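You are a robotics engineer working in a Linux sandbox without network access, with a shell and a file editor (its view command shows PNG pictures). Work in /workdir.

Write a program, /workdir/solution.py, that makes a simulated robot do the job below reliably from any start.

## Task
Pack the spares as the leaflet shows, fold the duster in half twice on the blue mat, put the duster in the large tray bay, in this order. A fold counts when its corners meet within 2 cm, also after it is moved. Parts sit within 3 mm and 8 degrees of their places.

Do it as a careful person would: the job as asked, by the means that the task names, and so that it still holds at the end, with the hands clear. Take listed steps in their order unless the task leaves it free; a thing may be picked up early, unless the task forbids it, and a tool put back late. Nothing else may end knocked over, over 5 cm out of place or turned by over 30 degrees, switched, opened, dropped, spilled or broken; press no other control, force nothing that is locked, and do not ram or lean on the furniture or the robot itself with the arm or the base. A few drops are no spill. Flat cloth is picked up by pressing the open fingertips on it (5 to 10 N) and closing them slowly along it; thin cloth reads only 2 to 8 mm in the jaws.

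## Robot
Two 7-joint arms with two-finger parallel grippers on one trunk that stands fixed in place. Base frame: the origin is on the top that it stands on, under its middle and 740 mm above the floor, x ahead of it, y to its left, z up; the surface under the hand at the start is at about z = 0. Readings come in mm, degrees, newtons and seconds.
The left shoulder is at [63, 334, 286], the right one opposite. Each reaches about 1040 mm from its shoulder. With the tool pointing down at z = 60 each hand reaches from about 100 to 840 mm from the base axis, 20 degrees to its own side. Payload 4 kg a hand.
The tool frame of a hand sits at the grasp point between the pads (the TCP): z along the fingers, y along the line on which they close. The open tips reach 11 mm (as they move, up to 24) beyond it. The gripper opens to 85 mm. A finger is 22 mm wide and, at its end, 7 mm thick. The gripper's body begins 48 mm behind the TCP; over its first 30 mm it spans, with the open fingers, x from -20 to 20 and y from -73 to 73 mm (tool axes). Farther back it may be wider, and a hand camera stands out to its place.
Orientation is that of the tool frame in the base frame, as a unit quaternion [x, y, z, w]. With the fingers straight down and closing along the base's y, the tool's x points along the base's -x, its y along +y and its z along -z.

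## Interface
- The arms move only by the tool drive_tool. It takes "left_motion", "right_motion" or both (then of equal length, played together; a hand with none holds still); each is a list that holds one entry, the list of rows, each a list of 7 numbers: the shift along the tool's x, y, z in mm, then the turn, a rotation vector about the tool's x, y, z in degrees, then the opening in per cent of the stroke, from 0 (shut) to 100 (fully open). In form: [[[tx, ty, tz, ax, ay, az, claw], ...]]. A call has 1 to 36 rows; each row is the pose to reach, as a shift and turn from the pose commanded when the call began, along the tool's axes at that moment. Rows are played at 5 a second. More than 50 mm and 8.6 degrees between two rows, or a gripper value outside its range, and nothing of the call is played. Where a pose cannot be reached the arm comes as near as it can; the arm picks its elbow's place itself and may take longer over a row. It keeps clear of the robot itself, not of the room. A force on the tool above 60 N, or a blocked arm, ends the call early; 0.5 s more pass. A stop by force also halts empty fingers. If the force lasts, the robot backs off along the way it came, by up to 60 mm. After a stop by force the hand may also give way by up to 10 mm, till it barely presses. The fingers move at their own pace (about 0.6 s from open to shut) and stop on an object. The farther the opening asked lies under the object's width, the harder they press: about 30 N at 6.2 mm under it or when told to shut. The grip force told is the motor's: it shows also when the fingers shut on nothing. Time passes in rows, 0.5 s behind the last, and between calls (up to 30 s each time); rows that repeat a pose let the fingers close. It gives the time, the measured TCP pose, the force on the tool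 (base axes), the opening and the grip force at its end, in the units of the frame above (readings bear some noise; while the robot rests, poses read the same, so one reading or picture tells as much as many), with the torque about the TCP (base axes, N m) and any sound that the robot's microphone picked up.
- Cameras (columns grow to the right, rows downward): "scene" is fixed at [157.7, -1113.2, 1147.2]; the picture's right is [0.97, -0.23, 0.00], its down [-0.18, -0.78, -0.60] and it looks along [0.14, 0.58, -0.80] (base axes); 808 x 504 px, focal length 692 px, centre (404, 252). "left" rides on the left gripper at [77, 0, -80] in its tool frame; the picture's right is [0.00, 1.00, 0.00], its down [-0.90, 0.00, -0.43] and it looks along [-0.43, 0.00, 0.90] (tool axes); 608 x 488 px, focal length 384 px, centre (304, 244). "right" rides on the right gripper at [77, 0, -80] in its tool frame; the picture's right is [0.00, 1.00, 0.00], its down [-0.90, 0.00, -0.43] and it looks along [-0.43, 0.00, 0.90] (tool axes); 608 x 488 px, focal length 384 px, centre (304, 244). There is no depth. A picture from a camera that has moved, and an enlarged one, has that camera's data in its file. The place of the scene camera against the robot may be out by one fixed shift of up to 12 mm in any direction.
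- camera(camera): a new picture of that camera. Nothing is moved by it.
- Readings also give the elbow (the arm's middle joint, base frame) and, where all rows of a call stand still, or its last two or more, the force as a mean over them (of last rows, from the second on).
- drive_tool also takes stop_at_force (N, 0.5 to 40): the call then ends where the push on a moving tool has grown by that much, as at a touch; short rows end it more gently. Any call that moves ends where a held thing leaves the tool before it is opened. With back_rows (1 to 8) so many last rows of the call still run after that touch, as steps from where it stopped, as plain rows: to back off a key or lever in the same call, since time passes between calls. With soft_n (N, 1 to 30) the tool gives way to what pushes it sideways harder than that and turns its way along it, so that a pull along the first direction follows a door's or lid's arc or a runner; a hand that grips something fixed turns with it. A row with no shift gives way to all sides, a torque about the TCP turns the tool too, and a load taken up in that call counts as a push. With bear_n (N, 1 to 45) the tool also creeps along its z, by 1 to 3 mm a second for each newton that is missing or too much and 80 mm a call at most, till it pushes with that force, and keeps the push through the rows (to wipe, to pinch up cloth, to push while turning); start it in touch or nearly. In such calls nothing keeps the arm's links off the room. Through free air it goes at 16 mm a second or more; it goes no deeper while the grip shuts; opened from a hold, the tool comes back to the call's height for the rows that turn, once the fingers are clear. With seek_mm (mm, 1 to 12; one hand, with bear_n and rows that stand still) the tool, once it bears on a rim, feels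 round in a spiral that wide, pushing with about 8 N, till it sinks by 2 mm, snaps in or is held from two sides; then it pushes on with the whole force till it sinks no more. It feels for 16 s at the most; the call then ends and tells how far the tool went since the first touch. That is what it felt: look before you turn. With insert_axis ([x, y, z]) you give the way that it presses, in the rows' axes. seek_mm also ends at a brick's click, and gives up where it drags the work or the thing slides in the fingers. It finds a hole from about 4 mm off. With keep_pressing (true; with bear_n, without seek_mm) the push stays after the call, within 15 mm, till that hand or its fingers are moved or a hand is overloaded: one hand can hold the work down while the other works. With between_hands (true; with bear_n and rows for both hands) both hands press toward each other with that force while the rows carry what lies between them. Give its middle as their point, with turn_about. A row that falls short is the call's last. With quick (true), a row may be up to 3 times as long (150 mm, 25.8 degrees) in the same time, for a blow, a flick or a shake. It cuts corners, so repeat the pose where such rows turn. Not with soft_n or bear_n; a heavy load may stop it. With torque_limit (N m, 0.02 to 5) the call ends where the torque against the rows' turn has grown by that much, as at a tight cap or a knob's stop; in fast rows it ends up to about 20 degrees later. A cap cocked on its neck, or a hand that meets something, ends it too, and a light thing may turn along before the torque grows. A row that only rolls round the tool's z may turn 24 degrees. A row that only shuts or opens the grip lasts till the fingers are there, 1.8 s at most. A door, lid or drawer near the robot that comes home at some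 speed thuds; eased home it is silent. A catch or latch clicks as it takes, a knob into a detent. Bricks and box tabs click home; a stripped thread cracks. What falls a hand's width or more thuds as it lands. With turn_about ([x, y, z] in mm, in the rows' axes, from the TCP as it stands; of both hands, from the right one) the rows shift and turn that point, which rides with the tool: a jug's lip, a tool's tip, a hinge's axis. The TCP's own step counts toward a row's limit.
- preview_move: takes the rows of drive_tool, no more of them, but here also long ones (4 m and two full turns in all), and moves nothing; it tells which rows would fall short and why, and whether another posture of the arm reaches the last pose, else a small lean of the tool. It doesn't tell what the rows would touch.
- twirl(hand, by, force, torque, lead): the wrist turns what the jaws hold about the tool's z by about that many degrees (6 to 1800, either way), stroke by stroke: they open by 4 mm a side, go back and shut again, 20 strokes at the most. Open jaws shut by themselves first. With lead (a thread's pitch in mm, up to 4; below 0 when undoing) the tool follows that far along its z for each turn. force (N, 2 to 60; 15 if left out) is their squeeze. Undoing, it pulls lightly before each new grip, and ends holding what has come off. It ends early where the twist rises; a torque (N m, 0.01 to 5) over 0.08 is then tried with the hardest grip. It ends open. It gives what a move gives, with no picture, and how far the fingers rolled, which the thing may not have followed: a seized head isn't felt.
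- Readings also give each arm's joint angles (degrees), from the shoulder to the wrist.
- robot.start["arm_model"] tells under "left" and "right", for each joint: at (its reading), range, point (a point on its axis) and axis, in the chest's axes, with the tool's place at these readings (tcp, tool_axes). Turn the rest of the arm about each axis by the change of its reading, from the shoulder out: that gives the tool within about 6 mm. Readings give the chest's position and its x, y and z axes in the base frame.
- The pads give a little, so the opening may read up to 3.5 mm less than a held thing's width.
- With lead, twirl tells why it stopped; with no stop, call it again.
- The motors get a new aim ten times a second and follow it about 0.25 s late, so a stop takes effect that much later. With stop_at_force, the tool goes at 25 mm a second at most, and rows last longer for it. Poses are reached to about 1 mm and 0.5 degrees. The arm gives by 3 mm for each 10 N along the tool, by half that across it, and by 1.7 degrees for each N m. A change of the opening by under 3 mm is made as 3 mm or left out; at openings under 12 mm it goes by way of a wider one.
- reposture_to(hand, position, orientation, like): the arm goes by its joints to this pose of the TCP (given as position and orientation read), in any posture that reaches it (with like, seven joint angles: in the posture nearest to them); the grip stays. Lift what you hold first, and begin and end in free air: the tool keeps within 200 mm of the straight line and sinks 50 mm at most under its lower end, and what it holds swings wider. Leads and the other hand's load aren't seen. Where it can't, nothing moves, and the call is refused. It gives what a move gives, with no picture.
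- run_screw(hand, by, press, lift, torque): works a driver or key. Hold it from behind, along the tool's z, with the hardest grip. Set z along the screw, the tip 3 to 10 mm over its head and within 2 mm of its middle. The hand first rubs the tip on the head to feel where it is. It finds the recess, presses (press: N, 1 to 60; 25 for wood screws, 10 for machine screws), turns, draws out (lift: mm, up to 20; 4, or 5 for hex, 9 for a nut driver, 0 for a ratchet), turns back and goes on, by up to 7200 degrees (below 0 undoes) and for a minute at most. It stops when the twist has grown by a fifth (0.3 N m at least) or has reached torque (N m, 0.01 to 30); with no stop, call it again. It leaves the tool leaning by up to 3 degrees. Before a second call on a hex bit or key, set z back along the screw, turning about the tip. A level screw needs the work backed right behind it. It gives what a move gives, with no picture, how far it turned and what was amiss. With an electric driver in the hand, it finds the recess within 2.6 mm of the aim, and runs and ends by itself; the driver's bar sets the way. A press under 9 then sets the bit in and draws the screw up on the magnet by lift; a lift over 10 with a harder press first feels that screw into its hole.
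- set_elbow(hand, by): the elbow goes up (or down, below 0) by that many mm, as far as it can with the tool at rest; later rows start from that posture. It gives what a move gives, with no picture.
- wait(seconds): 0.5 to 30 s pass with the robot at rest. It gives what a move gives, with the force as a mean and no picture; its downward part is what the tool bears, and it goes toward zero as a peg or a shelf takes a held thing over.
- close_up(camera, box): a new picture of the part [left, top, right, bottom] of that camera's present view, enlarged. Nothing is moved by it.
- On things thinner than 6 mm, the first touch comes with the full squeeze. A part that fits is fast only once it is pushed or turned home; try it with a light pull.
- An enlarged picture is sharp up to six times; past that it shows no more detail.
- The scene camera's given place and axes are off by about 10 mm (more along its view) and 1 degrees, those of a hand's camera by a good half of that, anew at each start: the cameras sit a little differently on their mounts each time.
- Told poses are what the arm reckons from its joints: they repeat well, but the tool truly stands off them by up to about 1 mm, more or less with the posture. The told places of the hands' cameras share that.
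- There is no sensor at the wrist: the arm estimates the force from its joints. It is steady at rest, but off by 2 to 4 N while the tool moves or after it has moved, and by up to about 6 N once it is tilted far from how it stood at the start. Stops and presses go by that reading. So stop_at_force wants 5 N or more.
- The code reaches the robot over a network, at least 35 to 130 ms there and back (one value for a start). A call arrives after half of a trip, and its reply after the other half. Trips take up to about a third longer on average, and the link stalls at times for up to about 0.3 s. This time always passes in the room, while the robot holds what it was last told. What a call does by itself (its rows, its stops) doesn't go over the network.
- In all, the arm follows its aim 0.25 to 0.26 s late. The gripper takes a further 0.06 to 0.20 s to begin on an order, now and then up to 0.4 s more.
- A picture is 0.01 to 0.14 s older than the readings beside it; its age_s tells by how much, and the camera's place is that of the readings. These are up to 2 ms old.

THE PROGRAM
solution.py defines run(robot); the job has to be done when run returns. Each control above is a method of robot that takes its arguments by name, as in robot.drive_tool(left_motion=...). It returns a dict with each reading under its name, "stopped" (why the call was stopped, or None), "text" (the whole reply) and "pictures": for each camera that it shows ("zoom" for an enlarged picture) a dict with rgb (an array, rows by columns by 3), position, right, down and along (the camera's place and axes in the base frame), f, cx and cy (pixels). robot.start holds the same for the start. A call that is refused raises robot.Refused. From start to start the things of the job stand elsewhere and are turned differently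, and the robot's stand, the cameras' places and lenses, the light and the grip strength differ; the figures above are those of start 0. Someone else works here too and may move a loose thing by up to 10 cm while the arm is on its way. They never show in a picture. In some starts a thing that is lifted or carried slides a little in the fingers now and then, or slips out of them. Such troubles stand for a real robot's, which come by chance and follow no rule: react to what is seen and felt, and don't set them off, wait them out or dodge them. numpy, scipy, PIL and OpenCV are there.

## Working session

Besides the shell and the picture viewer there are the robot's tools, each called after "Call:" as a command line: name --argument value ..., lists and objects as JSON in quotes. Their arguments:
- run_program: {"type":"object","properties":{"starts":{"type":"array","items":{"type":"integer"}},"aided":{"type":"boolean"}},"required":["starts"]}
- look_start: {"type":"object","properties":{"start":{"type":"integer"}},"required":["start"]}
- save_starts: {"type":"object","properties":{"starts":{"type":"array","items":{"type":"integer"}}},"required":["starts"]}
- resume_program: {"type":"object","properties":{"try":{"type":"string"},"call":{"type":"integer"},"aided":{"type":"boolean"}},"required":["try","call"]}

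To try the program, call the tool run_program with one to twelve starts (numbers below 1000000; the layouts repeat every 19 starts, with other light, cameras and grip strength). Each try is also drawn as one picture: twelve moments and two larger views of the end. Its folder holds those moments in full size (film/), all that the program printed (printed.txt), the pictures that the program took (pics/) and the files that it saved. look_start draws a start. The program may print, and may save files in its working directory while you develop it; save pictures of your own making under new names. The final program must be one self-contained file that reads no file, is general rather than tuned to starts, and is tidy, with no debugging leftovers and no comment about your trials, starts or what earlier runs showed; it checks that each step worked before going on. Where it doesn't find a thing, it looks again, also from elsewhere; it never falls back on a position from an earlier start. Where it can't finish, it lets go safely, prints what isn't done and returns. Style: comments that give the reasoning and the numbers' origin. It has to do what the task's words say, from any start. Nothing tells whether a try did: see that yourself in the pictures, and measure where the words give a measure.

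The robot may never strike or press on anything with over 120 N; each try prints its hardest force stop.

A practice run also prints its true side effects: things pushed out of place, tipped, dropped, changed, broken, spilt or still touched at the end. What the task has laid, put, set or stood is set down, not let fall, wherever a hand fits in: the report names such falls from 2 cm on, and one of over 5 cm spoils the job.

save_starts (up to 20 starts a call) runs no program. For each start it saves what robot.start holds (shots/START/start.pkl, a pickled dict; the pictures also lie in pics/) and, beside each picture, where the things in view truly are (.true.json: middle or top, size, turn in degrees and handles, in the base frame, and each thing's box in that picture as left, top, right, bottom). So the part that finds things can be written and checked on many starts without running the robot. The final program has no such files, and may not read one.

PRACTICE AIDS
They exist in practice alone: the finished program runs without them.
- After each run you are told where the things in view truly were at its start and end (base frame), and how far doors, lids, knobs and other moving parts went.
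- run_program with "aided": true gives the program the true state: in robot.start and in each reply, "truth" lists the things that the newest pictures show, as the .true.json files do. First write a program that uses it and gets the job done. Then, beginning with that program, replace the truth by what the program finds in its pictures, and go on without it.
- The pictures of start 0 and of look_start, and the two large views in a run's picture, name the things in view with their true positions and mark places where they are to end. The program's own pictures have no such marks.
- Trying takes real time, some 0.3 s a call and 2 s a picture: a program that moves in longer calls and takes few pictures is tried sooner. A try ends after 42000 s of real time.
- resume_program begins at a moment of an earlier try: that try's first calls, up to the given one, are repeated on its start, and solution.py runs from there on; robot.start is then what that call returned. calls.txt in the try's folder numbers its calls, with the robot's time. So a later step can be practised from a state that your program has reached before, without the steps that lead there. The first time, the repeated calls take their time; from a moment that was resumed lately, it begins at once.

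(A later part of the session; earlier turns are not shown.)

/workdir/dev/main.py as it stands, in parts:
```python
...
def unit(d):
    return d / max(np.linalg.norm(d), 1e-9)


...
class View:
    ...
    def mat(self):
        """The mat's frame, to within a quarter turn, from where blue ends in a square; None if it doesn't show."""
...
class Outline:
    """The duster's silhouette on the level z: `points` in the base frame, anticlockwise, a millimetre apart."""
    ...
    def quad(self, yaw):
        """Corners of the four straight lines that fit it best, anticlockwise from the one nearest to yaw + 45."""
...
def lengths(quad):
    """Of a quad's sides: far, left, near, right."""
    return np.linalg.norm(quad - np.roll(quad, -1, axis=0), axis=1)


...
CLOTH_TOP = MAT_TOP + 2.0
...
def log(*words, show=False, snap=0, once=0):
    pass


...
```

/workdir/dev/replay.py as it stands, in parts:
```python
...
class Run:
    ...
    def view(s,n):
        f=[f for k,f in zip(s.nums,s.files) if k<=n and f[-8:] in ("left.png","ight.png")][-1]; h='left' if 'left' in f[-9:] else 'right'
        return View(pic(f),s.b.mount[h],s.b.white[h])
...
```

```bash
cd /workdir && cat dev/src/a_head.py dev/src/f_outline.py dev/src/d_bench.py
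```

```text
"""Pack the spares, fold the duster twice on the mat and lay it in the large tray bay.

Lengths are in mm and angles in degrees. Sizes of the things are their catalogue sizes;
where the things stand is always read from the pictures of the two hand cameras.
"""
import cv2
import numpy as np
from scipy import ndimage
from scipy.optimize import least_squares
from scipy.spatial.transform import Rotation

HANDS = ("left", "right")
UP = np.array([0.0, 0.0, 1.0])
STROKE = 85.0                              # full opening of the jaws
CAMERA_AT = np.array([77.0, 0.0, -80.0])   # hand camera in the tool frame
CAMERA_TILT = 25.5                         # its axis against the tool's: asin(0.43)
WRIST = 310.0                              # TCP to the centre of the wrist
SHOULDER = {"left": np.array([63.0, 334, 286]), "right": np.array([63.0, -334, 286])}
FOLDED_ARM = 262.0                         # least shoulder-to-wrist span the elbow allows

# The tray in its own frame: u along the rows of holders, v from the bay to the holders.
TRAY_HALF = (113.0, 165.0)
TRAY_FLOOR, TRAY_RIM = 4.0, 24.0
BAY_CENTRE, BAY_HALF = (0.0, -64.0), (110.0, 95.0)
DIVIDER = 31.0                             # v of the wall between the bay and the holders
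RING_TOP, RING_WALL = 20.0, 3.0
MAT_HALF, MAT_TOP = 190.0, 3.0
DUSTER = 270.0                             # side of the open duster


class Spare:
    """A part. `bands` are its stretches as (colour, width, (from height, to height)), the telling one
    first; `tips` is the height above its foot at which the fingertips hold it; `seat` is its holder
    in the tray frame and `holder` that holder's colour."""

    def __init__(self, name, size, height, bands, tips, seat, holder):
        self.name, self.size, self.height, self.bands = name, size, height, bands
        self.tips, self.seat, self.holder = tips, seat, holder
        self.colour, _, self.band = bands[0]
        self.boxy = size[0] != size[1]
        self.two_headed = bands[0][0] == bands[-1][0]   # both ends look alike from afar
        self.radius = np.hypot(*size) / 2 if self.boxy else size[0] / 2
        self.play = 1.0 if self.boxy else 1.5     # between it and its holder, each side
        self.skin, self.normals, self.paint = self.sample()
        self.colours = np.array([colour for colour, _, _ in bands])[self.paint]

    def sample(self):
        """Some 300 evenly spread points of the surface, with their normals and their band's number."""
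        x, y, z = grid = np.mgrid[-20:20, -20:20, -2:66] + 0.5
        solid = np.zeros(x.shape, int)
        for k, (_, width, (low, high)) in enumerate(self.bands):
            across = (abs(x) < width / 2) & (abs(y) < self.size[1] / 2) if self.boxy else np.hypot(x, y) < width / 2
            solid[across & (low < z) & (z < high)] = k + 1
        slope = -np.array(np.gradient(ndimage.gaussian_filter(np.float32(solid > 0), 1.0)))
        shell = np.flatnonzero((solid > 0) & ~ndimage.binary_erosion(solid > 0))
        chosen = np.random.default_rng(0).permutation(shell)[:300]
        normals = slope.reshape(3, -1).T[chosen]
        normals /= np.linalg.norm(normals, axis=1, keepdims=True) + 1e-9
        return grid.reshape(3, -1).T[chosen] + normals / 2, normals, solid.ravel()[chosen] - 1


def nozzle(colour, u):
    return Spare(colour + " nozzle", (18, 18), 46, ((colour, 18, (13, 31)), ("brass", 18, (0, 13))), 19, (u, 65), colour)


# In the order of the leaflet's steps 2 to 7, each with the holder that the leaflet shows.
SPARES = (
    Spare("oil dropper", (30, 30), 74, (("amber", 30, (1, 47)), ("amber", 23, (47, 52)), ("plain", 16, (52, 64))),
          26, (-81, 129), "amber"),
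    Spare("grease pot", (36, 36), 32, (("blue", 36, (24, 32)), ("plain", 34, (0, 24))), 20, (-27, 129), "blue"),
    Spare("test wire spool", (33, 33), 34, (("black", 33, (32, 34)), ("copper", 30, (2, 32)), ("black", 33, (0, 2))),
          20, (27, 129), "brown"),
    Spare("fuse pack", (36, 22), 32, (("plain", 36, (0, 32)),), 19, (81, 129), "bright"),
    Spare("spare sensor", (22, 22), 46, (("black", 22, (36, 46)), ("plain", 21, (0, 36))), 22, (81, 65), "black"),
    nozzle("green", 27), nozzle("yellow", -27), nozzle("red", -81),
)
RINGED = tuple(s for s in SPARES if s.holder in ("amber", "blue", "green", "yellow", "red"))   # these mark the tray


class Trouble(Exception):
    """A step that could not be finished."""


def heading(angle):
    a = np.radians(angle)
    return np.array([np.cos(a), np.sin(a), 0.0])


def bearing(d):
    return np.degrees(np.arctan2(d[1], d[0]))


def wrap(angle, period=360.0):
    return (angle + period / 2) % period - period / 2


def unit(d):
    return d / max(np.linalg.norm(d), 1e-9)


def at_height(p, z):
    return np.array([p[0], p[1], z], float)


class Frame:
    """A place and a turn on the table; calling it maps (u, v, z) to the base frame."""

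    def __init__(self, centre, yaw):
        self.centre, self.yaw = at_height(centre, 0), float(yaw)
        self.u, self.v = heading(yaw), heading(yaw + 90)

    def __call__(self, u, v, z=0.0):
        u, v, z = (np.asarray(x, float)[..., None] for x in (u, v, z))
        return self.centre + u * self.u + v * self.v + z * UP

    def local(self, p):
        d = np.asarray(p, float)[..., :2] - self.centre[:2]
        return np.stack([d @ self.u[:2], d @ self.v[:2]], -1)


# --------------------------------------------------------------------------- the duster's shape

class Corner:
    """A tip of the silhouette: where it is, the ways its two edges run, the angle between them, and
    how like a square corner of one flat layer it is (0 to 1). A place on a hem may stand in for the
    corner that lies `short` mm farther on."""

    def __init__(self, place, edges, angle, clean, short=0.0):
        self.place, self.edges, self.angle, self.clean, self.short = place, edges, angle, clean, short


class Outline:
    """The duster's silhouette on the level z: `points` in the base frame, anticlockwise, a millimetre apart."""
    HALF = 400

    def __init__(self, view, z):
        self.view, self.frame = view, Frame(view.place, 0)
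        cover = np.uint8(self.plan(view.colour("orange"), z) > 0.5)
        blobs = cv2.findContours(cv2.morphologyEx(cover, cv2.MORPH_OPEN, np.ones((3, 3), np.uint8)),
                                 cv2.RETR_EXTERNAL, cv2.CHAIN_APPROX_NONE)[0]
        blob = max(blobs, key=cv2.contourArea, default=None)
        self.area = 0.0 if blob is None else cv2.contourArea(blob)
        if self.area < 3500:   # the oil dropper has its colour too, but even a tight wad is larger
            self.area = 0.0
            return
        self.mask = cv2.drawContours(np.zeros_like(cover), [blob], 0, 1, -1) > 0
        ring = blob[:, 0, ::-1] - float(self.HALF)
        ring = ring if cv2.contourArea(np.float32(ring), oriented=True) > 0 else ring[::-1]
        ring = ndimage.gaussian_filter1d(ring, 1.2, axis=0, mode="wrap")
        run = np.r_[0, np.cumsum(np.linalg.norm(np.diff(ring, axis=0), axis=1))]
        self.points = self.frame(*(np.interp(np.arange(run[-1]), run, x) for x in ring.T), z)
        self.middle = self.frame(*(np.argwhere(self.mask).mean(axis=0) - self.HALF), z)
        x, y = view.project(self.points).T
        # Shut fingers reach up to row 310 in the middle of the picture, their knuckles to row 420.
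        self.whole = bool(np.all((abs(x - 304) < 298) & (y > 5) & (y < np.clip(250 + abs(x - 304), 304, 410))))
        # Where the cloth slopes, its nap shines pale; the edge of a layer casts a shadow.
        depth, light = (cv2.GaussianBlur(self.plan(image, z), (0, 0), 1.5) for image in (view.rg - view.bg, view.light))
        self.flat = self.mask & (depth > np.percentile(depth[self.mask], 85) - 0.22) & (np.hypot(*np.gradient(light)) < 0.02)

    def plan(self, image, z):
        return self.view.plan(image, self.frame, z, self.HALF, 1.0)

    def likeness(self, place, inward, angle, radius):
        """How well the cloth round `place` agrees with a flat wedge of that angle: overlap over union."""
        u, v = np.mgrid[-radius:radius + 1, -radius:radius + 1]
        near = np.hypot(u, v) < radius
        wedge = near & (abs(wrap(bearing((u, v)) - inward)) < angle / 2)
        a, b = np.round(self.frame.local(place)).astype(int) + self.HALF
        mask, flat = (np.pad(m, radius)[a:a + len(u), b:b + len(u)] for m in (self.mask, self.flat))
        return (flat & wedge).sum() / (mask & near | wedge).sum()

    def corners(self):
        ahead, back = (np.roll(self.points, k, axis=0) - self.points for k in (-26, 26))
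        angles = (bearing(back.T) - bearing(ahead.T)) % 360
        found = []
        for i in np.flatnonzero((angles == ndimage.minimum_filter1d(angles, 41, mode="wrap")) & (angles < 135)):
            ring = np.roll(self.points, -i, axis=0)
            found.append(Corner(ring[0], [unit(ring[40 * k] - ring[6 * k]) for k in (1, -1)], angles[i],
                                self.likeness(ring[0], bearing(ahead[i]) + angles[i] / 2, 90, 50)))
        return found

    def pairs(self):
        """Places that two hands might take: any two tips, or a clean corner and a place far along its hem.
        The corner at that hem's end is often doubled over, and only falls open if it is left free."""
        corners = self.corners()
        pairs = [(a, b) for a in corners for b in corners if a is not b]
        for corner in (c for c in corners if c.clean > 0.6):
            ring = np.roll(self.points, -np.linalg.norm(self.points - corner.place, axis=1).argmin(), axis=0)
            for k in (1, -1):
                end, held = ring[240 * k % len(ring)], ring[220 * k % len(ring)]
                if np.linalg.norm(end - corner.place) > 232 and self.straight(corner.place, end):
                    back = unit(ring[190 * k] - end)
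                    stand_in = Corner(end, [back], 180, self.likeness(held, bearing(back) - 90 * k, 180, 32), DUSTER - 240)
                    pairs += [(corner, stand_in), (stand_in, corner)]
        return pairs

    def farthest(self, way):
        return self.points[np.argmax(self.points @ way)]

    def straight(self, a, b):
        """Whether the silhouette runs straight from a to b."""
        along = a + np.linspace(0.1, 0.9, 17)[:, None] * (b - a)
        return np.linalg.norm(along[:, None] - self.points, axis=2).min(axis=1).max() < 12

    def edge(self, near, inward):
        """The place by `near` where a finger that comes along `inward` meets the silhouette."""
        way = Frame(near, bearing(inward))
        x, y = way.local(self.points).T
        met = x[(abs(y) < 11) & (abs(x) < 45)]
        return way(np.median(met) if len(met) else 0.0, 0, near[2])

    def corner_by(self, guess, *outward):
        """Where the two hems meet that face these ways near `guess`, and how far the cloth falls short of that place."""
        x, y = ((self.points - guess) @ way for way in outward)
        tip = np.argmax(x + y - 1000 * ((np.hypot(x, y) > 80) | (y < -40)))
        x, y = x - x[tip], y - y[tip]
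        hems = [np.median(np.r_[a[(abs(b + 45) < 20) & (abs(a) < 30)], 0]) for a, b in ((x, y), (y, x))]
        return self.points[tip] + np.dot(hems, outward), np.hypot(x - hems[0], y - hems[1]).min()

    def quad(self, yaw):
        """Corners of the four straight lines that fit it best, anticlockwise from the one nearest to yaw + 45."""
        centre, _, turn = cv2.minAreaRect(np.float32(self.points[:, :2]))
        lines = []
        for k in range(4):
            side = Frame(centre, yaw + wrap(turn - yaw, 90) + 90 * k)
            x, y = side.local(self.points).T
            on = self.points[(x > 0.5 * x.max()) & (abs(y) < 0.75 * abs(y).max()), :2]
            dx, dy, x0, y0 = cv2.fitLine(np.float32(on), cv2.DIST_L1, 0, 0.01, 0.001).ravel()
            lines.append((dy, -dx, dx * y0 - dy * x0))
        meets = np.cross(lines, np.roll(lines, -1, axis=0))
        return np.c_[meets[:, :2] / meets[:, 2:], np.full(4, self.points[0, 2])]

    def misfit(self, quad):
        """How far each corner of the quad is from the silhouette, and the silhouette at worst from its sides."""
        sides = np.float32(quad[:, :2])
        return (np.linalg.norm(quad[:, None] - self.points, axis=2).min(axis=1),
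                max(abs(cv2.pointPolygonTest(sides, (float(x), float(y)), True)) for x, y, _ in self.points[::3]))


def layers_at(view, frame):
    """Of a stack that fills the quarter u, v < 0 of `frame`: the corner of its top layer, and the corner
    that shows farthest from it, each as (u, v). The edge of a layer shows on the next one as a thin dark line."""
    half, step = 70, 0.5
    blobs, _ = ndimage.label(view.plan(view.colour("orange"), frame, frame.centre[2] + 7, half, step) > 0.5)
    cover = np.uint8(blobs == np.bincount(blobs.ravel(), blobs.ravel() > 0).argmax())   # not the amber spares beside it
    inner = np.float32(cv2.erode(cover, np.ones((7, 7), np.uint8)))
    light = view.plan(view.light + view.rg / 2, frame, frame.centre[2] + 7, half, step) * inner
    wide, fine = (cv2.GaussianBlur(light, (0, 0), s) / (cv2.GaussianBlur(inner, (0, 0), s) + 1e-6) for s in (5, 1))
    # Averaged along either hem, the line has no gaps where the layers touch, and the grain is down to 0.005.
    lines = np.max([ndimage.gaussian_filter((wide - fine) * inner, blur) for blur in ((9, 0), (0, 9))], axis=0)
    marks, _ = ndimage.label(lines > 0.019, np.ones((3, 3)))
    spans = np.array([0] + [np.hypot(a.stop - a.start, b.stop - b.start) * step for a, b in ndimage.find_objects(marks)])
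    free = (cover > 0) & (spans[marks] < 18)
    # Rays from well inside end where the top layer does.
    ways, reach = np.array([heading(a)[:2] for a in np.arange(0, 91)]), np.arange(0, 100, step)
    cells = (-48 + ways[:, None] * reach[:, None] + half) / step
    ends = ndimage.median_filter(reach[ndimage.map_coordinates(free, cells.T, order=0).argmin(axis=0)], 5)
    rim = -48 + ways * ends[:, None]
    cloth = np.argwhere(cover) * step - half
    top, tips = rim[rim.sum(axis=1).argmax()], cloth[(cloth @ [[1, 1, 0.4], [0.4, 1, 1]]).argmax(axis=0)]
    return top, tips[np.linalg.norm(tips - top, axis=1).argmax()]


def lengths(quad):
    """Of a quad's sides: far, left, near, right."""
    return np.linalg.norm(quad - np.roll(quad, -1, axis=0), axis=1)


def outward(quad, k):
    """The way that halves a quad's corner."""
    return unit(unit(quad[k] - quad[k ^ 1]) + unit(quad[k] - quad[3 - k]))


# --------------------------------------------------------------------------- the bench

PARKED = {"left": Pose((220, 110, 330), 135), "right": Pose((420, -470, 330), 135)}
ELBOW_UP = {"left": [54, -5, 0, 107, 0, 78, -2], "right": [-21, 10, 0, 91, 0, 79, -21]}   # joints there, with the rolls at 0
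HOVER = 165.0   # TCP height from which what lies under the tool shows clear of the fingers and their load


class Bench:
    """The robot with what it has learnt about its cameras and the table."""

    def __init__(self, robot):
        self.robot, self.arms = robot, Arms(robot)
        self.mount = {hand: np.zeros(6) for hand in HANDS}
        self.white = {hand: np.ones(3) for hand in HANDS}
        self.tray = self.mat = None

    def look(self, hand, pose=None):
        if pose is not None:
            self.arms.go(**{hand: pose})
        picture = self.robot.camera(camera=hand)["pictures"][hand]
        return View(picture, self.mount[hand], self.white[hand])

    def park(self, hand):
        """Up and back toward the arm's own side, in one line: a stretched arm can't go straight up.
        Work near its foot can wind the upper arm round, which would cost it reach; that is undone here."""
        arms, pose = self.arms, PARKED[hand]
        if np.linalg.norm(arms.aim[hand].place - pose.place) > 5:
            arms.go(**{hand: pose})
        if abs(np.subtract(arms.now[hand + "_joint angles"], ELBOW_UP[hand])).max() > 35:
            arms.reposture(hand, pose, ELBOW_UP[hand])

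    def find_tray(self):
        """Look over the right arm's part of the table until the tray shows."""
        for x, y in ((400, -430), (480, -300), (420, -600), (300, -560), (560, -460)):
            tray = self.look("right", Pose((x, y, 330), 135)).tray()
            if tray is not None:
                self.tray = tray
                return
        raise Trouble("the tray was not found")

    def rings(self, view, reach, spares=RINGED):
        """Sightings of those empty holders that lie clear of the picture's edge and the fingers."""
        found = []
        for spare in spares:
            x, y = view.project(self.tray(*spare.seat, RING_TOP / 2))
            if 35 < x < 573 and 35 < y < (255 if abs(x - 304) < 150 else 300):
                centre, quality = view.holder(spare, self.tray, reach)
                if quality > 0.4:
                    found.append((view, spare, view.project(centre)))
        return found

    def learn_tray(self):
        """Find the tray. Its grey floor tells the right camera's colour cast, its rings the true mount."""
        self.find_tray()
        # Near and far, turned and shifted: only so do a mount's shift and its twist come apart.
        views = [self.look("right", Pose(self.tray(u, v, z), self.tray.yaw + yaw)) for u, v, z, yaw in
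                 ((-30, 30, 300, 180), (-20, 90, 170, 180), (-30, 70, 160, 265), (40, 110, 290, 265), (-30, 110, 170, 90))]
        floor = np.concatenate([view.plan(view.rgb, Frame(self.tray(u, -10), 0), TRAY_FLOOR, 16, 2).reshape(-1, 3)
                                for view in views for u in (-55, 55)])
        grey = np.median(floor[floor.min(axis=1) > 75], axis=0)   # not the fingers, nor outside the picture
        self.white["right"] = grey / grey[1]
        for view in views:
            view.set_white(self.white["right"])
        for reach in (20, 5):
            seen = [s for view in views for s in self.rings(view, reach)]
            if len(seen) < 10:
                return False
            self.mount["right"], self.tray, miss = fit_mount(
                views, lambda tray: [view.project(tray(*spare.seat, (TRAY_FLOOR + RING_TOP) / 2)) - px for view, spare, px in seen],
                self.tray, self.mount["right"])
        log("calibrated right", self.mount["right"], len(seen), miss, self.tray.centre, self.tray.yaw)
        return miss < 0.6

    def learn_mat(self):
        """Find the mat, with its u toward the tray. Its blue and its edges calibrate the left camera."""
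        for x, y in ((130, -110), (300, -100), (200, 50), (250, -220)):
            view = self.look("left", Pose.looking((x, y, 0), 480, 135))
            if (mat := view.mat()) is not None:
                break
        else:
            return False
        toward = bearing(self.tray.centre - mat.centre)
        self.mat = mat = Frame(mat.centre, toward + wrap(mat.yaw - toward, 90))
        blue = np.median(view.rgb[view.colour("mat") > 0.9], axis=0)
        self.white["left"] = blue / blue[1] / np.exp((-0.31, 0, 0.26))   # the mat's own colour under white light
        views = [self.look("left", Pose.looking(mat(u, v), distance, mat.yaw + yaw, slant)) for u, v, distance, yaw, slant in
                 ((-40, 40, 480, 180, 0), (-110, 150, 240, 180, 25), (-70, 90, 330, 100, 20), (90, 110, 250, 180, 5), (20, 90, 400, 260, 10))]
        for reach in (25, 6):
            seen = [(view, k, view.mat_edge(Frame(self.mat.centre, self.mat.yaw + k), reach)) for view in views for k in (0, 90, 180, 270)]
            if sum(len(px) for _, _, px in seen) < 60:
                return False
            self.mount["left"], self.mat, miss = fit_mount(
                views, lambda mat: [(Frame(mat.centre, mat.yaw + k).local(view.hit(px, MAT_TOP))[:, 0] - MAT_HALF)
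                                    * view.f / view.place[2] for view, k, px in seen], self.mat, self.mount["left"])
        log("calibrated left", self.mount["left"], sum(len(px) for _, _, px in seen), miss, self.mat.centre, self.mat.yaw, show=True)
        return miss < 0.6

    def get_bearings(self):
        self.arms.jaws(left=0, right=0)   # shut fingers hide least of the picture
        self.park("left")
        if not any(self.learn_tray() for _ in range(3)):
            raise Trouble("the right camera could not be calibrated on the tray's rings")
        self.park("right")
        if not any(self.learn_mat() for _ in range(3)):
            raise Trouble("the blue mat was not found")
        self.park("left")
```

```bash
cd /workdir && cat dev/src/c_move.py; cat dev/dv.py
```

```text
# --------------------------------------------------------------------------- motion

def tip_length(gap):
    """How far the fingertips stand beyond the TCP: the linkage draws them back as the jaws open."""
    return float(np.interp(gap, (0, 20, 45, 60, STROKE), (24, 24, 21.5, 18, 11)))


class Pose:
    """A TCP pose. At yaw 0 the jaws close along the base's y, and the camera is always on the side
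    yaw + 180. `lean` is a level vector: where the fingers point, and by how many degrees off plumb.
    The wrists can turn from yaw -30 to 300, so yaws are never wrapped."""

    def __init__(self, place, yaw, lean=np.zeros(3), gap=None):
        self.place, self.yaw, self.lean, self.gap = np.array(place, float), yaw, np.array(lean, float), gap

    @property
    def turn(self):
        tip = Rotation.from_rotvec(np.cross(self.lean, UP), degrees=True)
        return tip * Rotation.from_euler("z", self.yaw, degrees=True) * Rotation.from_quat([0, 1, 0, 0])

    def but(self, **changes):
        return Pose(**{**vars(self), **changes})

    def shifted(self, d):
        return self.but(place=self.place + d)

    def toward(self, other, t):
        mix = [a + t * (b - a) for a, b in zip((self.place, self.yaw, self.lean), (other.place, other.yaw, other.lean))]
        return Pose(*mix, other.gap)

    def eased(self, hand, way=None):
        """Near its own foot the arm can't hold the tool plumb, as the elbow folds only so far. Lean the
        fingers toward `way` (by default toward the foot) until the wrist is far enough out."""
        way = unit(at_height(SHOULDER[hand] - self.place, 0)) if way is None else way
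        for extra in np.arange(0, 45, 0.5):
            pose = self.but(lean=self.lean + extra * way)
            if np.linalg.norm(pose.place - pose.turn.apply(WRIST * UP) - SHOULDER[hand]) >= FOLDED_ARM:
                break
        return pose

    @staticmethod
    def of_tips(tips, yaw, lean, gap):
        """The pose that has the middle between the fingertips at `tips`."""
        pose = Pose(tips, yaw, lean, gap)
        return pose.shifted(-pose.turn.apply(tip_length(gap) * UP))

    @staticmethod
    def looking(target, distance, yaw, slant=0.0, gap=0.0):
        """The pose whose camera looks at `target`, `slant` degrees off straight down."""
        pose = Pose(target, yaw, (CAMERA_TILT - slant) * heading(yaw + 180), gap)
        axis = np.array([-np.sin(np.radians(CAMERA_TILT)), 0, np.cos(np.radians(CAMERA_TILT))])
        return pose.shifted(-pose.turn.apply(distance * axis + CAMERA_AT))


def row_count(legs, step, turn):
    """How many rows of that length and turn the longest of these pairs of poses needs."""
    return max(int(np.ceil(max(np.linalg.norm(a.place - b.place) / step, (abs(a.yaw - b.yaw) + np.linalg.norm(a.lean - b.lean)) / turn, 1)))
               for a, b in legs)


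class Arms:
    """Absolute moves on top of drive_tool, whose rows count from the pose last commanded."""

    def __init__(self, robot):
        self.robot, self.now = robot, robot.start
        self.aim, self.unsure = {}, set()
        for hand in HANDS:
            self.aim[hand] = self.measured(hand, 0.0).but(gap=min(self.width(hand), STROKE))

    def measured(self, hand, near=None):
        turn = Rotation.from_quat(self.now[hand + "_orientation"])
        axis = turn.apply(UP)
        lean = unit(at_height(axis, 0)) * np.degrees(np.arccos(np.clip(-axis[2], -1, 1)))
        yaw = bearing((Rotation.from_rotvec(np.cross(UP, lean), degrees=True) * turn).apply([-1, 0, 0]))
        near = self.aim[hand].yaw if near is None else near
        gap = self.aim[hand].gap if hand in self.aim else None
        return Pose(self.now[hand + "_position"], near + wrap(yaw - near), lean, gap)

    def width(self, hand):
        return self.now[hand + "_gripper_width"]

    def force(self, hand):
        return np.array(self.now[hand + "_contact_force"], float)

    def motions(self, rows):
        """{hand: [Pose, ...]} as the robot takes it: along the tool's axes, from the pose last commanded."""
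        motions = {}
        for hand, poses in rows.items():
            back = self.aim[hand].turn.inv()
            motions[hand + "_motion"] = [[
                [*back.apply(p.place - self.aim[hand].place).tolist(),
                 *(back * p.turn).as_rotvec(degrees=True).tolist(),
                 float(np.clip((p.gap or 0) / STROKE * 100, 0, 100))] for p in poses]]
        return motions

    def can(self, rows):
        """Whether the arms could pass through {hand: [Pose, ...]}, by the robot's own reckoning."""
        # The way there is split in two, so that a turn by over 180 degrees can be told from one the other way round.
        motions = self.motions({hand: [self.aim[hand].toward(poses[0], 0.5), *poses] for hand, poses in rows.items()})
        for (steps,) in motions.values():
            for before, row in zip(steps, steps[1:]):
                turn = np.array(row[3:6])
                row[3:6] = min(turn, turn - 360 * unit(turn), key=lambda t: np.linalg.norm(t - before[3:6])).tolist()
        return "fall short" not in self.robot.preview_move(**motions)["text"]

    def play(self, rows, **options):
        """Drive through {hand: [Pose, ...]}. True if every row was played and reached."""
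        for first in range(0, len(next(iter(rows.values()))), 36):
            chunk = {hand: poses[first:first + 36] for hand, poses in rows.items()}
            self.now = self.robot.drive_tool(**self.motions(chunk), **options)
            done = not self.now["stopped"]
            for hand, poses in chunk.items():
                self.aim[hand] = poses[-1]
                there = self.measured(hand)
                off = np.linalg.norm(there.place - poses[-1].place)
                twist = np.degrees((there.turn.inv() * poses[-1].turn).magnitude())
                loaded = np.linalg.norm(self.force(hand)) > 5
                # After a stop or a press the robot's aim is only roughly known, and a loaded arm gives:
                # take the reading for it, and once more when the hand is next in free air.
                if self.now["stopped"] or "bear_n" in options or off > 8 or twist > 3:
                    self.aim[hand] = there
                    self.unsure.add(hand)
                    done = done and ("bear_n" in options or (off < 15 and twist < 5))
                elif not loaded and (hand in self.unsure or off > 2.5 or twist > 1):
                    self.aim[hand] = there
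                    self.unsure.discard(hand)
            if not done:
                return False
        return True

    def go(self, step=45.0, ease=None, **ways):
        """Straight lines through the waypoints given as left= and right=, `step` mm a row. Other
        keywords go to drive_tool. A waypoint without a gap keeps the jaws as they are."""
        options = {k: ways.pop(k) for k in list(ways) if k not in HANDS}
        ways = {hand: way if isinstance(way, list) else [way] for hand, way in ways.items()}
        rows = {hand: [self.aim[hand]] for hand in ways}
        for goals in zip(*ways.values()):
            legs = {}
            for hand, goal in zip(ways, goals):
                start = rows[hand][-1]
                legs[hand] = start, goal.but(gap=start.gap if goal.gap is None else goal.gap).eased(hand, ease)
            count = row_count(legs.values(), step, 6.5)
            for k in range(1, count + 1):
                # A row may turn by 8.6 degrees. Where the easing sets in suddenly, one has to be split.
                row = {hand: (rows[hand][-1], a.toward(b, k / count).eased(hand, ease)) for hand, (a, b) in legs.items()}
                parts = row_count(row.values(), 49.0, 8.2)
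                for hand, (a, b) in row.items():
                    rows[hand] += [a.toward(b, j / parts) for j in range(1, parts + 1)]
        return self.play({hand: r[1:] for hand, r in rows.items()}, **options)

    def reposture(self, hand, pose, joints):
        """Go there by the joints, into the posture nearest to these angles, if the robot finds a way."""
        try:
            self.now = self.robot.reposture_to(hand=hand, position=pose.place.tolist(),
                                               orientation=pose.turn.as_quat().tolist(), like=joints)
        except self.robot.Refused:
            return
        self.aim[hand] = self.measured(hand, pose.yaw)

    def settle(self, hand, pose):
        """Go there and take out what the joints' friction leaves over, about a millimetre."""
        self.go(30.0, **{hand: pose})
        for _ in range(2):
            there = self.measured(hand)
            if np.linalg.norm((there.place - pose.place)[:2]) < 0.4:
                break
            self.aim[hand] = there
            self.go(**{hand: pose})

    def jaws(self, steps=1, **gaps):
        self.play({hand: [self.aim[hand].but(gap=self.aim[hand].gap + (gap - self.aim[hand].gap) * k / steps)
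                          for k in range(1, steps + 1)] for hand, gap in gaps.items()})

    def lift(self, z, *hands, step=30.0):
        """Straight up to that height, for those of the hands that are lower."""
        ways = {h: self.aim[h].but(place=at_height(self.aim[h].place, z)) for h in hands if self.aim[h].place[2] < z}
        return self.go(step, **ways) if ways else True

    def touch(self, hand, depth, force=5.0):
        """Sink by `depth` at most, until something is felt. True if it was."""
        self.go(3.0, stop_at_force=force, **{hand: self.aim[hand].shifted(-depth * UP)})
        return "force" in (self.now["stopped"] or "")
import sys,os,pickle,re; sys.path.insert(0,'/workdir/dev')
import numpy as np, importlib, main
importlib.reload(main)
np.set_printoptions(precision=1,suppress=True,linewidth=170)
def fmt(w):
    if isinstance(w,(float,np.floating)): return f'{w:.2f}'.rstrip('0').rstrip('.')
    return str(w)
LOG=[]; BENCH=[]
SNAP=[None]
def log(*w,show=False,snap=0,once=0):
    if snap and SNAP[0]: w=(*w,SNAP[0](w[0],snap))
    s=' '.join(map(fmt,w))
    if once and LOG and LOG[-1]==s: return
    LOG.append(s)
    with open('log.txt','a') as f: f.write(f'[{CALLS[0]}] '+s+'\n')
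    if (show and not QUIET) or VERBOSE: print(s)
    if BENCH and BENCH[0].tray is not None:
        b=BENCH[0]; pickle.dump(dict(mount=b.mount,white=b.white,tray=(b.tray.centre,b.tray.yaw),mat=b.mat and (b.mat.centre,b.mat.yaw)),open('bench.pkl','wb'))
VERBOSE=False; QUIET=False; CALLS=[0]
main.log=log
_init=main.Bench.__init__
class Counted:
    def __init__(s,r): s._r=r
    def __getattr__(s,k):
        a=getattr(s._r,k)
        if not callable(a) or k=='Refused': return a
        def f(*x,**y):
            CALLS[0]+=1; r=a(*x,**y)
            if 'left_joint angles' in r:
                with open('joints.txt','a') as fj: fj.write(f"{CALLS[0]} "+' | '.join(' '.join(f'{x:.0f}' for x in (*r[h+'_position'],))+' : '+' '.join(f'{x:.0f}' for x in r[h+'_joint angles']) for h in main.HANDS)+'\n')
            if k=='drive_tool':
                st=r['stopped']; note=[]
                if st and 'as was asked' not in st: note.append(st[:150])
                for h in main.HANDS:
                    F=np.array(r[h+'_contact_force'])
                    if np.linalg.norm(F)>12: note.append(f'{h} F {F}')
                    if r[h+'_elbow'][2]<260: note.append(f"{h} elbow {r[h+'_elbow']}")
                note+=[f'{q}: {str(r[q])[:100]}' for q in r if not q.startswith(('stops so far','left_','right_','chest','time_s','text','truth','pictures','stopped','left joints allow','right joints allow'))]
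                if note: log('  !!',*note)
            return r
        return f
def init(s,robot): _init(s,Counted(robot)); BENCH[:]=[s]
main.Bench.__init__=init
def start_no(): return int(re.search(r'start(\d+)',os.getcwd()).group(1))
def restore(robot,run,call=0):
    """Bench with the calibration of an earlier try, for resume_program"""
    b=main.Bench(robot); d=pickle.load(open(f'/workdir/runs/{run}/bench.pkl','rb')); CALLS[0]=call
    b.mount,b.white,b.tray=d['mount'],d['white'],main.Frame(*d['tray']); b.mat=d['mat'] and main.Frame(*d['mat'])
    return b
_play=main.Arms.play
def play(s,rows,**o):
    ok=_play(s,rows,**o)
    if not ok and not s.now['stopped']: log('  !! short',*[(h[0],(s.measured(h).place-r[-1].place).round().tolist()) for h,r in rows.items()])
    return ok
main.Arms.play=play
_can=main.Arms.can
def can(s,rows):
    pm=s.robot._r.preview_move; got=[]
    class R:
        def preview_move(_,**k): CALLS[0]+=1; got.append(pm(**k)); return got[0]
    r0=s.robot; s.robot=R()
    try: ok=_can(s,rows)
    finally: s.robot=r0
    if not ok: t=got[0]['text']; log('  ?? cannot',t[t.index('fall short'):][:160].replace('\n',' '))
    return ok
main.Arms.can=can
```

```bash
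cd /workdir && cat dev/quarters.py && cat dev/replay.py && cat dev/q.py && ls runs | grep -E '^(18[3-9]|190)_' | tr '\n' ' '
```

```text
"""plan views of the quarter fold with true corners (L1 red, L2 yellow, L3 cyan, L4 green)"""
import sys; sys.path.insert(0,'/workdir/dev')
from replay import *
ims=[]
for d in [d for g in sys.argv[1].split(',') for d in sorted(glob.glob('/workdir/runs/'+g))]:
    R=Run(os.path.basename(d)); mat=R.b.mat; last=None
    for l in open(R.dir+'/log.txt'):
        if ' measure ' in l:
            n=int(l[1:l.index(']')]); C=np.array([[float(x) for x in m] for m in re.findall(r'(-?\d+),(-?\d+),(-?\d+)',l)])
            if len(C)<4 or np.ptp(C[:,0])>200 or last is not None and abs(C-last).max()<6 or n not in R.nums: continue
            last=C; v=R.view(n); o=Outline(v,8)
            F=Frame(o.middle,mat.yaw-90); im=np.ascontiguousarray(v.plan(v.rgb,F,8,100,.85).astype(np.uint8))
            for c,col in zip(C,((255,0,0),(255,255,0),(0,255,255),(0,255,0))):
                p=v.hit(v.project(mat(*c)),8); a,b=(F.local(p)+100)/.85; cv2.circle(im,(int(b),int(a)),3,col,1)
            cv2.putText(im,f'{d[-2:]}:{n}',(150,12),0,.45,(255,255,255)); ims.append(im)
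sheet(ims,6)
import sys,glob,json,os,re,pickle; sys.path.insert(0,'/workdir/dev')
import numpy as np, cv2, main
from main import *
from PIL import Image
np.set_printoptions(precision=1,suppress=True,linewidth=170)
def pic(f):
    d=json.load(open(f[:-4]+'.json')); d=d.get('camera',d) if isinstance(d.get('camera'),dict) else d
    d['rgb']=np.array(Image.open(f).convert('RGB')); return d
class Run:
    def __init__(s,name):
        s.dir='/workdir/runs/'+name; s.files=sorted(glob.glob(s.dir+'/pics/*.png'),key=lambda f:int(os.path.basename(f).split('_')[0]))
        s.files=[f for f in s.files if '/000_' not in f]
        b=s.b=Bench.__new__(Bench); b.mount={h:np.zeros(6) for h in HANDS}; b.white={h:np.ones(3) for h in HANDS}
        if os.path.exists(s.dir+'/bench.pkl'):
            d=pickle.load(open(s.dir+'/bench.pkl','rb')); b.mount,b.white=d['mount'],d['white']; b.tray=Frame(*d['tray']); b.mat=d.get('mat') and Frame(*d['mat'])
        else:
            it=iter(s.files); b.look=lambda hand,pose=None: View(pic(next(it)),b.mount[hand],b.white[hand]); b.park=lambda h:None
            b.get_bearings()
        s.nums=[int(l.split()[0]) for l in open(s.dir+'/calls.txt') if 'camera' in l or 'close_up' in l][-len(s.files):]
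    def view(s,n):
        f=[f for k,f in zip(s.nums,s.files) if k<=n and f[-8:] in ("left.png","ight.png")][-1]; h='left' if 'left' in f[-9:] else 'right'
        return View(pic(f),s.b.mount[h],s.b.white[h])
def sheet(ims,cols,out='/workdir/tmp/m.png',size=None):
    ims=[np.clip(i,0,255).astype(np.uint8) for i in ims]; ims=[np.dstack([i]*3) if i.ndim==2 else i for i in ims]
    size=size or ims[0].shape[1::-1]; ims=[cv2.resize(i,size,interpolation=cv2.INTER_AREA) for i in ims]
    while len(ims)%cols: ims.append(0*ims[0])
    Image.fromarray(np.vstack([np.hstack(ims[i:i+cols]) for i in range(0,len(ims),cols)])).save(out)
"""per run: stack corners (relative to their mean) at each logged stage from 'turned' on"""
import sys,glob,re,os,numpy as np
from scipy.spatial.distance import pdist
pat=sys.argv[2] if len(sys.argv)>2 else 'APART'
for g in sys.argv[1].split(','):
  for d in sorted(glob.glob('/workdir/runs/'+g)):
    last=None
    for l in open(d+'/log.txt'):
        C=np.array([[float(x) for x in m] for m in re.findall(r'(-?\d+),(-?\d+),(-?\d+)',l)])
        if len(C)==4 and re.search(pat,l) and 'truth' not in l and pdist(C).max()<120 and (last is None or abs(C-last).max()>3):
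            last=C; R=C-np.r_[C[3,:2],0]
            print(os.path.basename(d).replace('_start','/'),l.split()[1][:7].ljust(7),'bay' if C[0,0]>150 else 'mat',' '.join('%3d,%3d,%2d '%tuple(c) for c in R),'xy %2d 3d %2d noL1 %2d'%(pdist(C[:,:2]).max(),pdist(C).max(),pdist(C[1:,:2]).max()))
183_start24 184_start24 185_start24 186_start28 186_start29 186_start30 186_start31 186_start32 186_start33 186_start34 186_start35 186_start36 186_start38 186_start41 186_start43 187_start24 188_start24 189_start24 190_start44 190_start45 190_start46 190_start47 190_start48 190_start49 190_start50 190_start51 190_start52 190_start53 190_start54 190_start55 
```

```bash
cd /workdir && python3 dev/quarters.py '190_*' 2>&1 | cut -c1-200 | head -50
```

```text
(no output)
```

View /workdir/tmp/m.png

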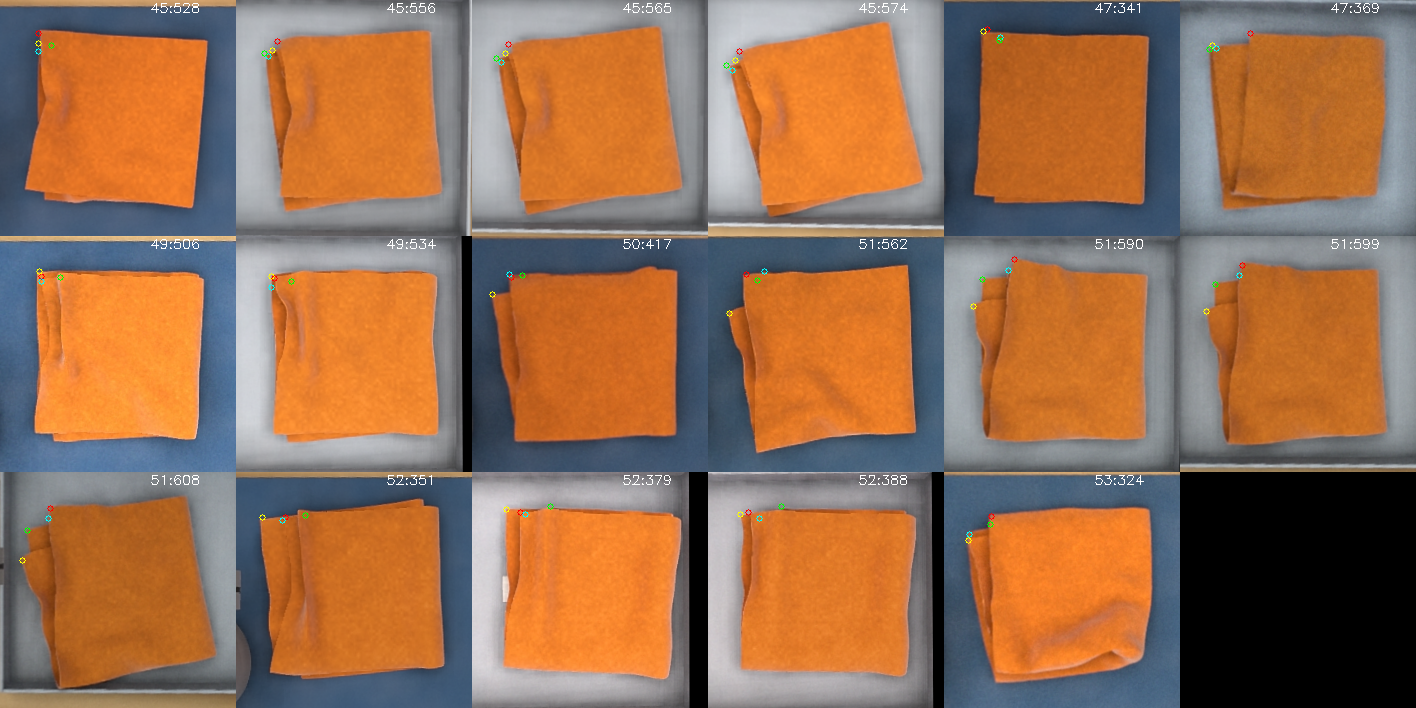

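```bash
cd /workdir && python3 dev/q.py '190_*' 'measure' | cut -c1-150
```

```text
190/44 measure mat   5, -1,14   -2,  9, 9    6,  8, 6    0,  0, 6  xy 12 3d 13 noL1 10
190/44 measure bay  13, -2,14    3,  7,12    5,  5, 8    0,  0, 7  xy 13 3d 14 noL1  7
190/45 measure mat  -9,  8,17  -10,  1,12  -11, -6,10    0,  0, 8  xy 14 3d 15 noL1 12
190/45 measure bay  11, 11,10    7,  3,13    4, -3,15    0,  0,13  xy 15 3d 16 noL1  7
190/45 measure bay  10, 12, 9    8,  4,12    5, -4,15    0,  0,12  xy 16 3d 17 noL1  8
190/45 measure bay  10, 12, 9    7,  4,12    5, -4,14    0,  0,12  xy 16 3d 17 noL1  8
190/47 measure mat  -7,  6,19  -11,  5,16    1,  3, 5    0,  0, 4  xy 12 3d 17 noL1 12
190/47 measure bay  36, 11,14    6, -1,23    6,  0, 7    0,  0, 5  xy 37 3d 38 noL1  6
190/49 measure mat -14, -1,13  -16,  3,13  -16, -4, 4    0,  0, 4  xy 16 3d 18 noL1 16
190/49 measure bay -12, -1,23  -16,  2,16  -17, -5, 5    0,  0, 5  xy 17 3d 21 noL1 17
190/50 measure mat  -8, -3, 9  -24,-17, 8  -11,  1, 4    0,  0, 4  xy 29 3d 29 noL1 29
190/51 measure mat  -8,  4,14  -22,-28,13    7,  7,12    0,  0, 9  xy 45 3d 45 noL1 45
190/51 measure bay  28, 15,15   -6,-24,16   23,  5,19    0,  0, 8  xy 51 3d 51 noL1 41
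190/51 measure bay  24, 15,15   -6,-24,16   22,  6,18    0,  0, 9  xy 49 3d 49 noL1 41
190/51 measure bay  21, 18,16   -2,-25,16   20,  9,18    0,  0, 9  xy 48 3d 48 noL1 40
190/52 measure mat -16, -2, 8  -37, -2, 4  -20, -4, 4    0,  0, 4  xy 37 3d 37 noL1 37
190/52 measure bay -25, -6,11  -37, -2, 5  -21, -6, 5    0,  0, 6  xy 37 3d 37 noL1 37
190/52 measure bay -27, -7,14  -35, -7, 5  -19,-10, 5    0,  0, 5  xy 35 3d 35 noL1 35
190/53 measure mat   0,  7, 7  -17,-15,17  -19, -8, 4    0,  0, 9  xy 27 3d 29 noL1 22
```

```bash
cd /workdir && cat > dev/sides.py <<'EOF'
import sys; sys.path.insert(0,'/workdir/dev')
from replay import *
from scipy.spatial.distance import pdist
for d in [d for g in sys.argv[1].split(',') for d in sorted(glob.glob('/workdir/runs/'+g))]:
    R=Run(os.path.basename(d)); mat=R.b.mat; last=None
    for l in open(R.dir+'/log.txt'):
        if ' measure ' in l:
            n=int(l[1:l.index(']')]); C=np.array([[float(x) for x in m] for m in re.findall(r'(-?\d+),(-?\d+),(-?\d+)',l)])
            if len(C)<4 or np.ptp(C[:,0])>200 or last is not None and abs(C-last).max()<6 or n not in R.nums: continue
            last=C; v=R.view(n); o=Outline(v,CLOTH_TOP); q=o.quad(mat.yaw)
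            near=o.points[np.linalg.norm(o.points-q[1],axis=1)<45]
            a=((q[0]-near)@unit(q[0]-q[1])).max() if len(near) else 0; b=((near-q[2])@unit(q[1]-q[2])).max() if len(near) else 0
            print(d[-11:],n,'bay' if C[0,0]>150 else 'mat',lengths(q).round(),'reach %.0f %.0f'%(a,b),'true du %.0f dv %.0f xy %.0f'%(np.ptp(C[:,0]),np.ptp(C[:,1]),pdist(C[:,:2]).max()), 'mean lag %.0f %.0f'%(C[:,0].mean()-C[:,0].min(),C[:,1].max()-C[:,1].mean()))
EOF
python3 dev/sides.py '190_*,185_*,177_*,176_*' 2>&1 | tail -40
```

```text
190_start45 528 mat [141. 143. 139. 139.] reach 142 144 true du 11 dv 14 xy 14 mean lag 4 7
190_start45 556 bay [140. 145. 132. 139.] reach 138 143 true du 11 dv 14 xy 16 mean lag 6 8
190_start45 565 bay [140. 144. 132. 138.] reach 138 142 true du 10 dv 16 xy 17 mean lag 6 9
190_start45 574 bay [140. 143. 132. 139.] reach 138 141 true du 10 dv 16 xy 17 mean lag 6 9
190_start47 341 mat [140. 145. 142. 141.] reach 141 146 true du 12 dv 6 xy 12 mean lag 7 2
190_start47 369 bay [152. 149. 133. 135.] reach 149 146 true du 36 dv 12 xy 38 mean lag 12 8
190_start49 506 mat [142. 146. 133. 137.] reach 142 146 true du 16 dv 7 xy 16 mean lag 4 4
190_start49 534 bay [134. 147. 138. 134.] reach 135 146 true du 17 dv 7 xy 18 mean lag 6 3
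190_start50 417 mat [160. 144. 134. 138.] reach 157 140 true du 24 dv 18 xy 29 mean lag 13 6
190_start51 562 mat [155. 151. 135. 133.] reach 154 148 true du 29 dv 35 xy 45 mean lag 16 11
190_start51 590 bay [143. 154. 135. 136.] reach 141 154 true du 34 dv 39 xy 52 mean lag 17 16
190_start51 599 bay [143. 155. 135. 135.] reach 142 154 true du 30 dv 39 xy 49 mean lag 16 16
190_start51 608 bay [144. 156. 136. 134.] reach 143 155 true du 23 dv 43 xy 49 mean lag 12 18
190_start52 351 mat [151. 140. 143. 143.] reach 152 143 true du 37 dv 4 xy 37 mean lag 19 2
190_start52 379 bay [147. 137. 137. 138.] reach 148 136 true du 37 dv 6 xy 37 mean lag 16 4
190_start52 388 bay [145. 136. 137. 138.] reach 148 137 true du 35 dv 10 xy 36 mean lag 15 6
190_start53 324 mat [165. 147. 130. 134.] reach 160 143 true du 19 dv 22 xy 28 mean lag 10 11
185_start24 194 mat [139. 135. 135. 139.] reach 140 135 true du 6 dv 8 xy 10 mean lag 3 4
185_start24 223 bay [140. 135. 132. 140.] reach 140 136 true du 17 dv 7 xy 18 mean lag 5 4
177_start29 167 mat [137. 152. 143. 147.] reach 135 152 true du 5 dv 26 xy 26 mean lag 4 14
177_start29 201 bay [135. 150. 139. 141.] reach 136 149 true du 21 dv 22 xy 25 mean lag 12 12
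177_start30 198 mat [143. 152. 130. 136.] reach 141 151 true du 8 dv 26 xy 27 mean lag 4 17
177_start30 237 bay [133. 151. 139. 138.] reach 136 152 true du 13 dv 21 xy 24 mean lag 9 12
177_start31 375 mat [135. 140. 136. 140.] reach 136 141 true du 19 dv 16 xy 23 mean lag 12 11
177_start31 409 bay [138. 131. 139. 143.] reach 142 134 true du 18 dv 17 xy 25 mean lag 7 11
177_start34 157 mat [147. 150. 131. 157.] reach 147 148 true du 14 dv 48 xy 50 mean lag 6 23
177_start34 196 bay [149. 154. 137. 153.] reach 144 151 true du 13 dv 35 xy 35 mean lag 9 15
177_start35 174 mat [139. 138. 140. 140.] reach 140 139 true du 5 dv 18 xy 18 mean lag 3 10
177_start35 214 bay [154. 139. 139. 128.] reach 152 139 true du 22 dv 26 xy 32 mean lag 10 11
177_start38 169 mat [128. 151. 134. 155.] reach 137 154 true du 30 dv 32 xy 33 mean lag 15 14
177_start38 209 bay [137. 144. 138. 153.] reach 140 151 true du 46 dv 30 xy 47 mean lag 18 12
176_start24 177 mat [155. 162. 142. 146.] reach 154 162 true du 16 dv 29 xy 33 mean lag 8 16
176_start24 225 bay [148. 173. 143. 134.] reach 140 167 true du 37 dv 29 xy 42 mean lag 17 12
```

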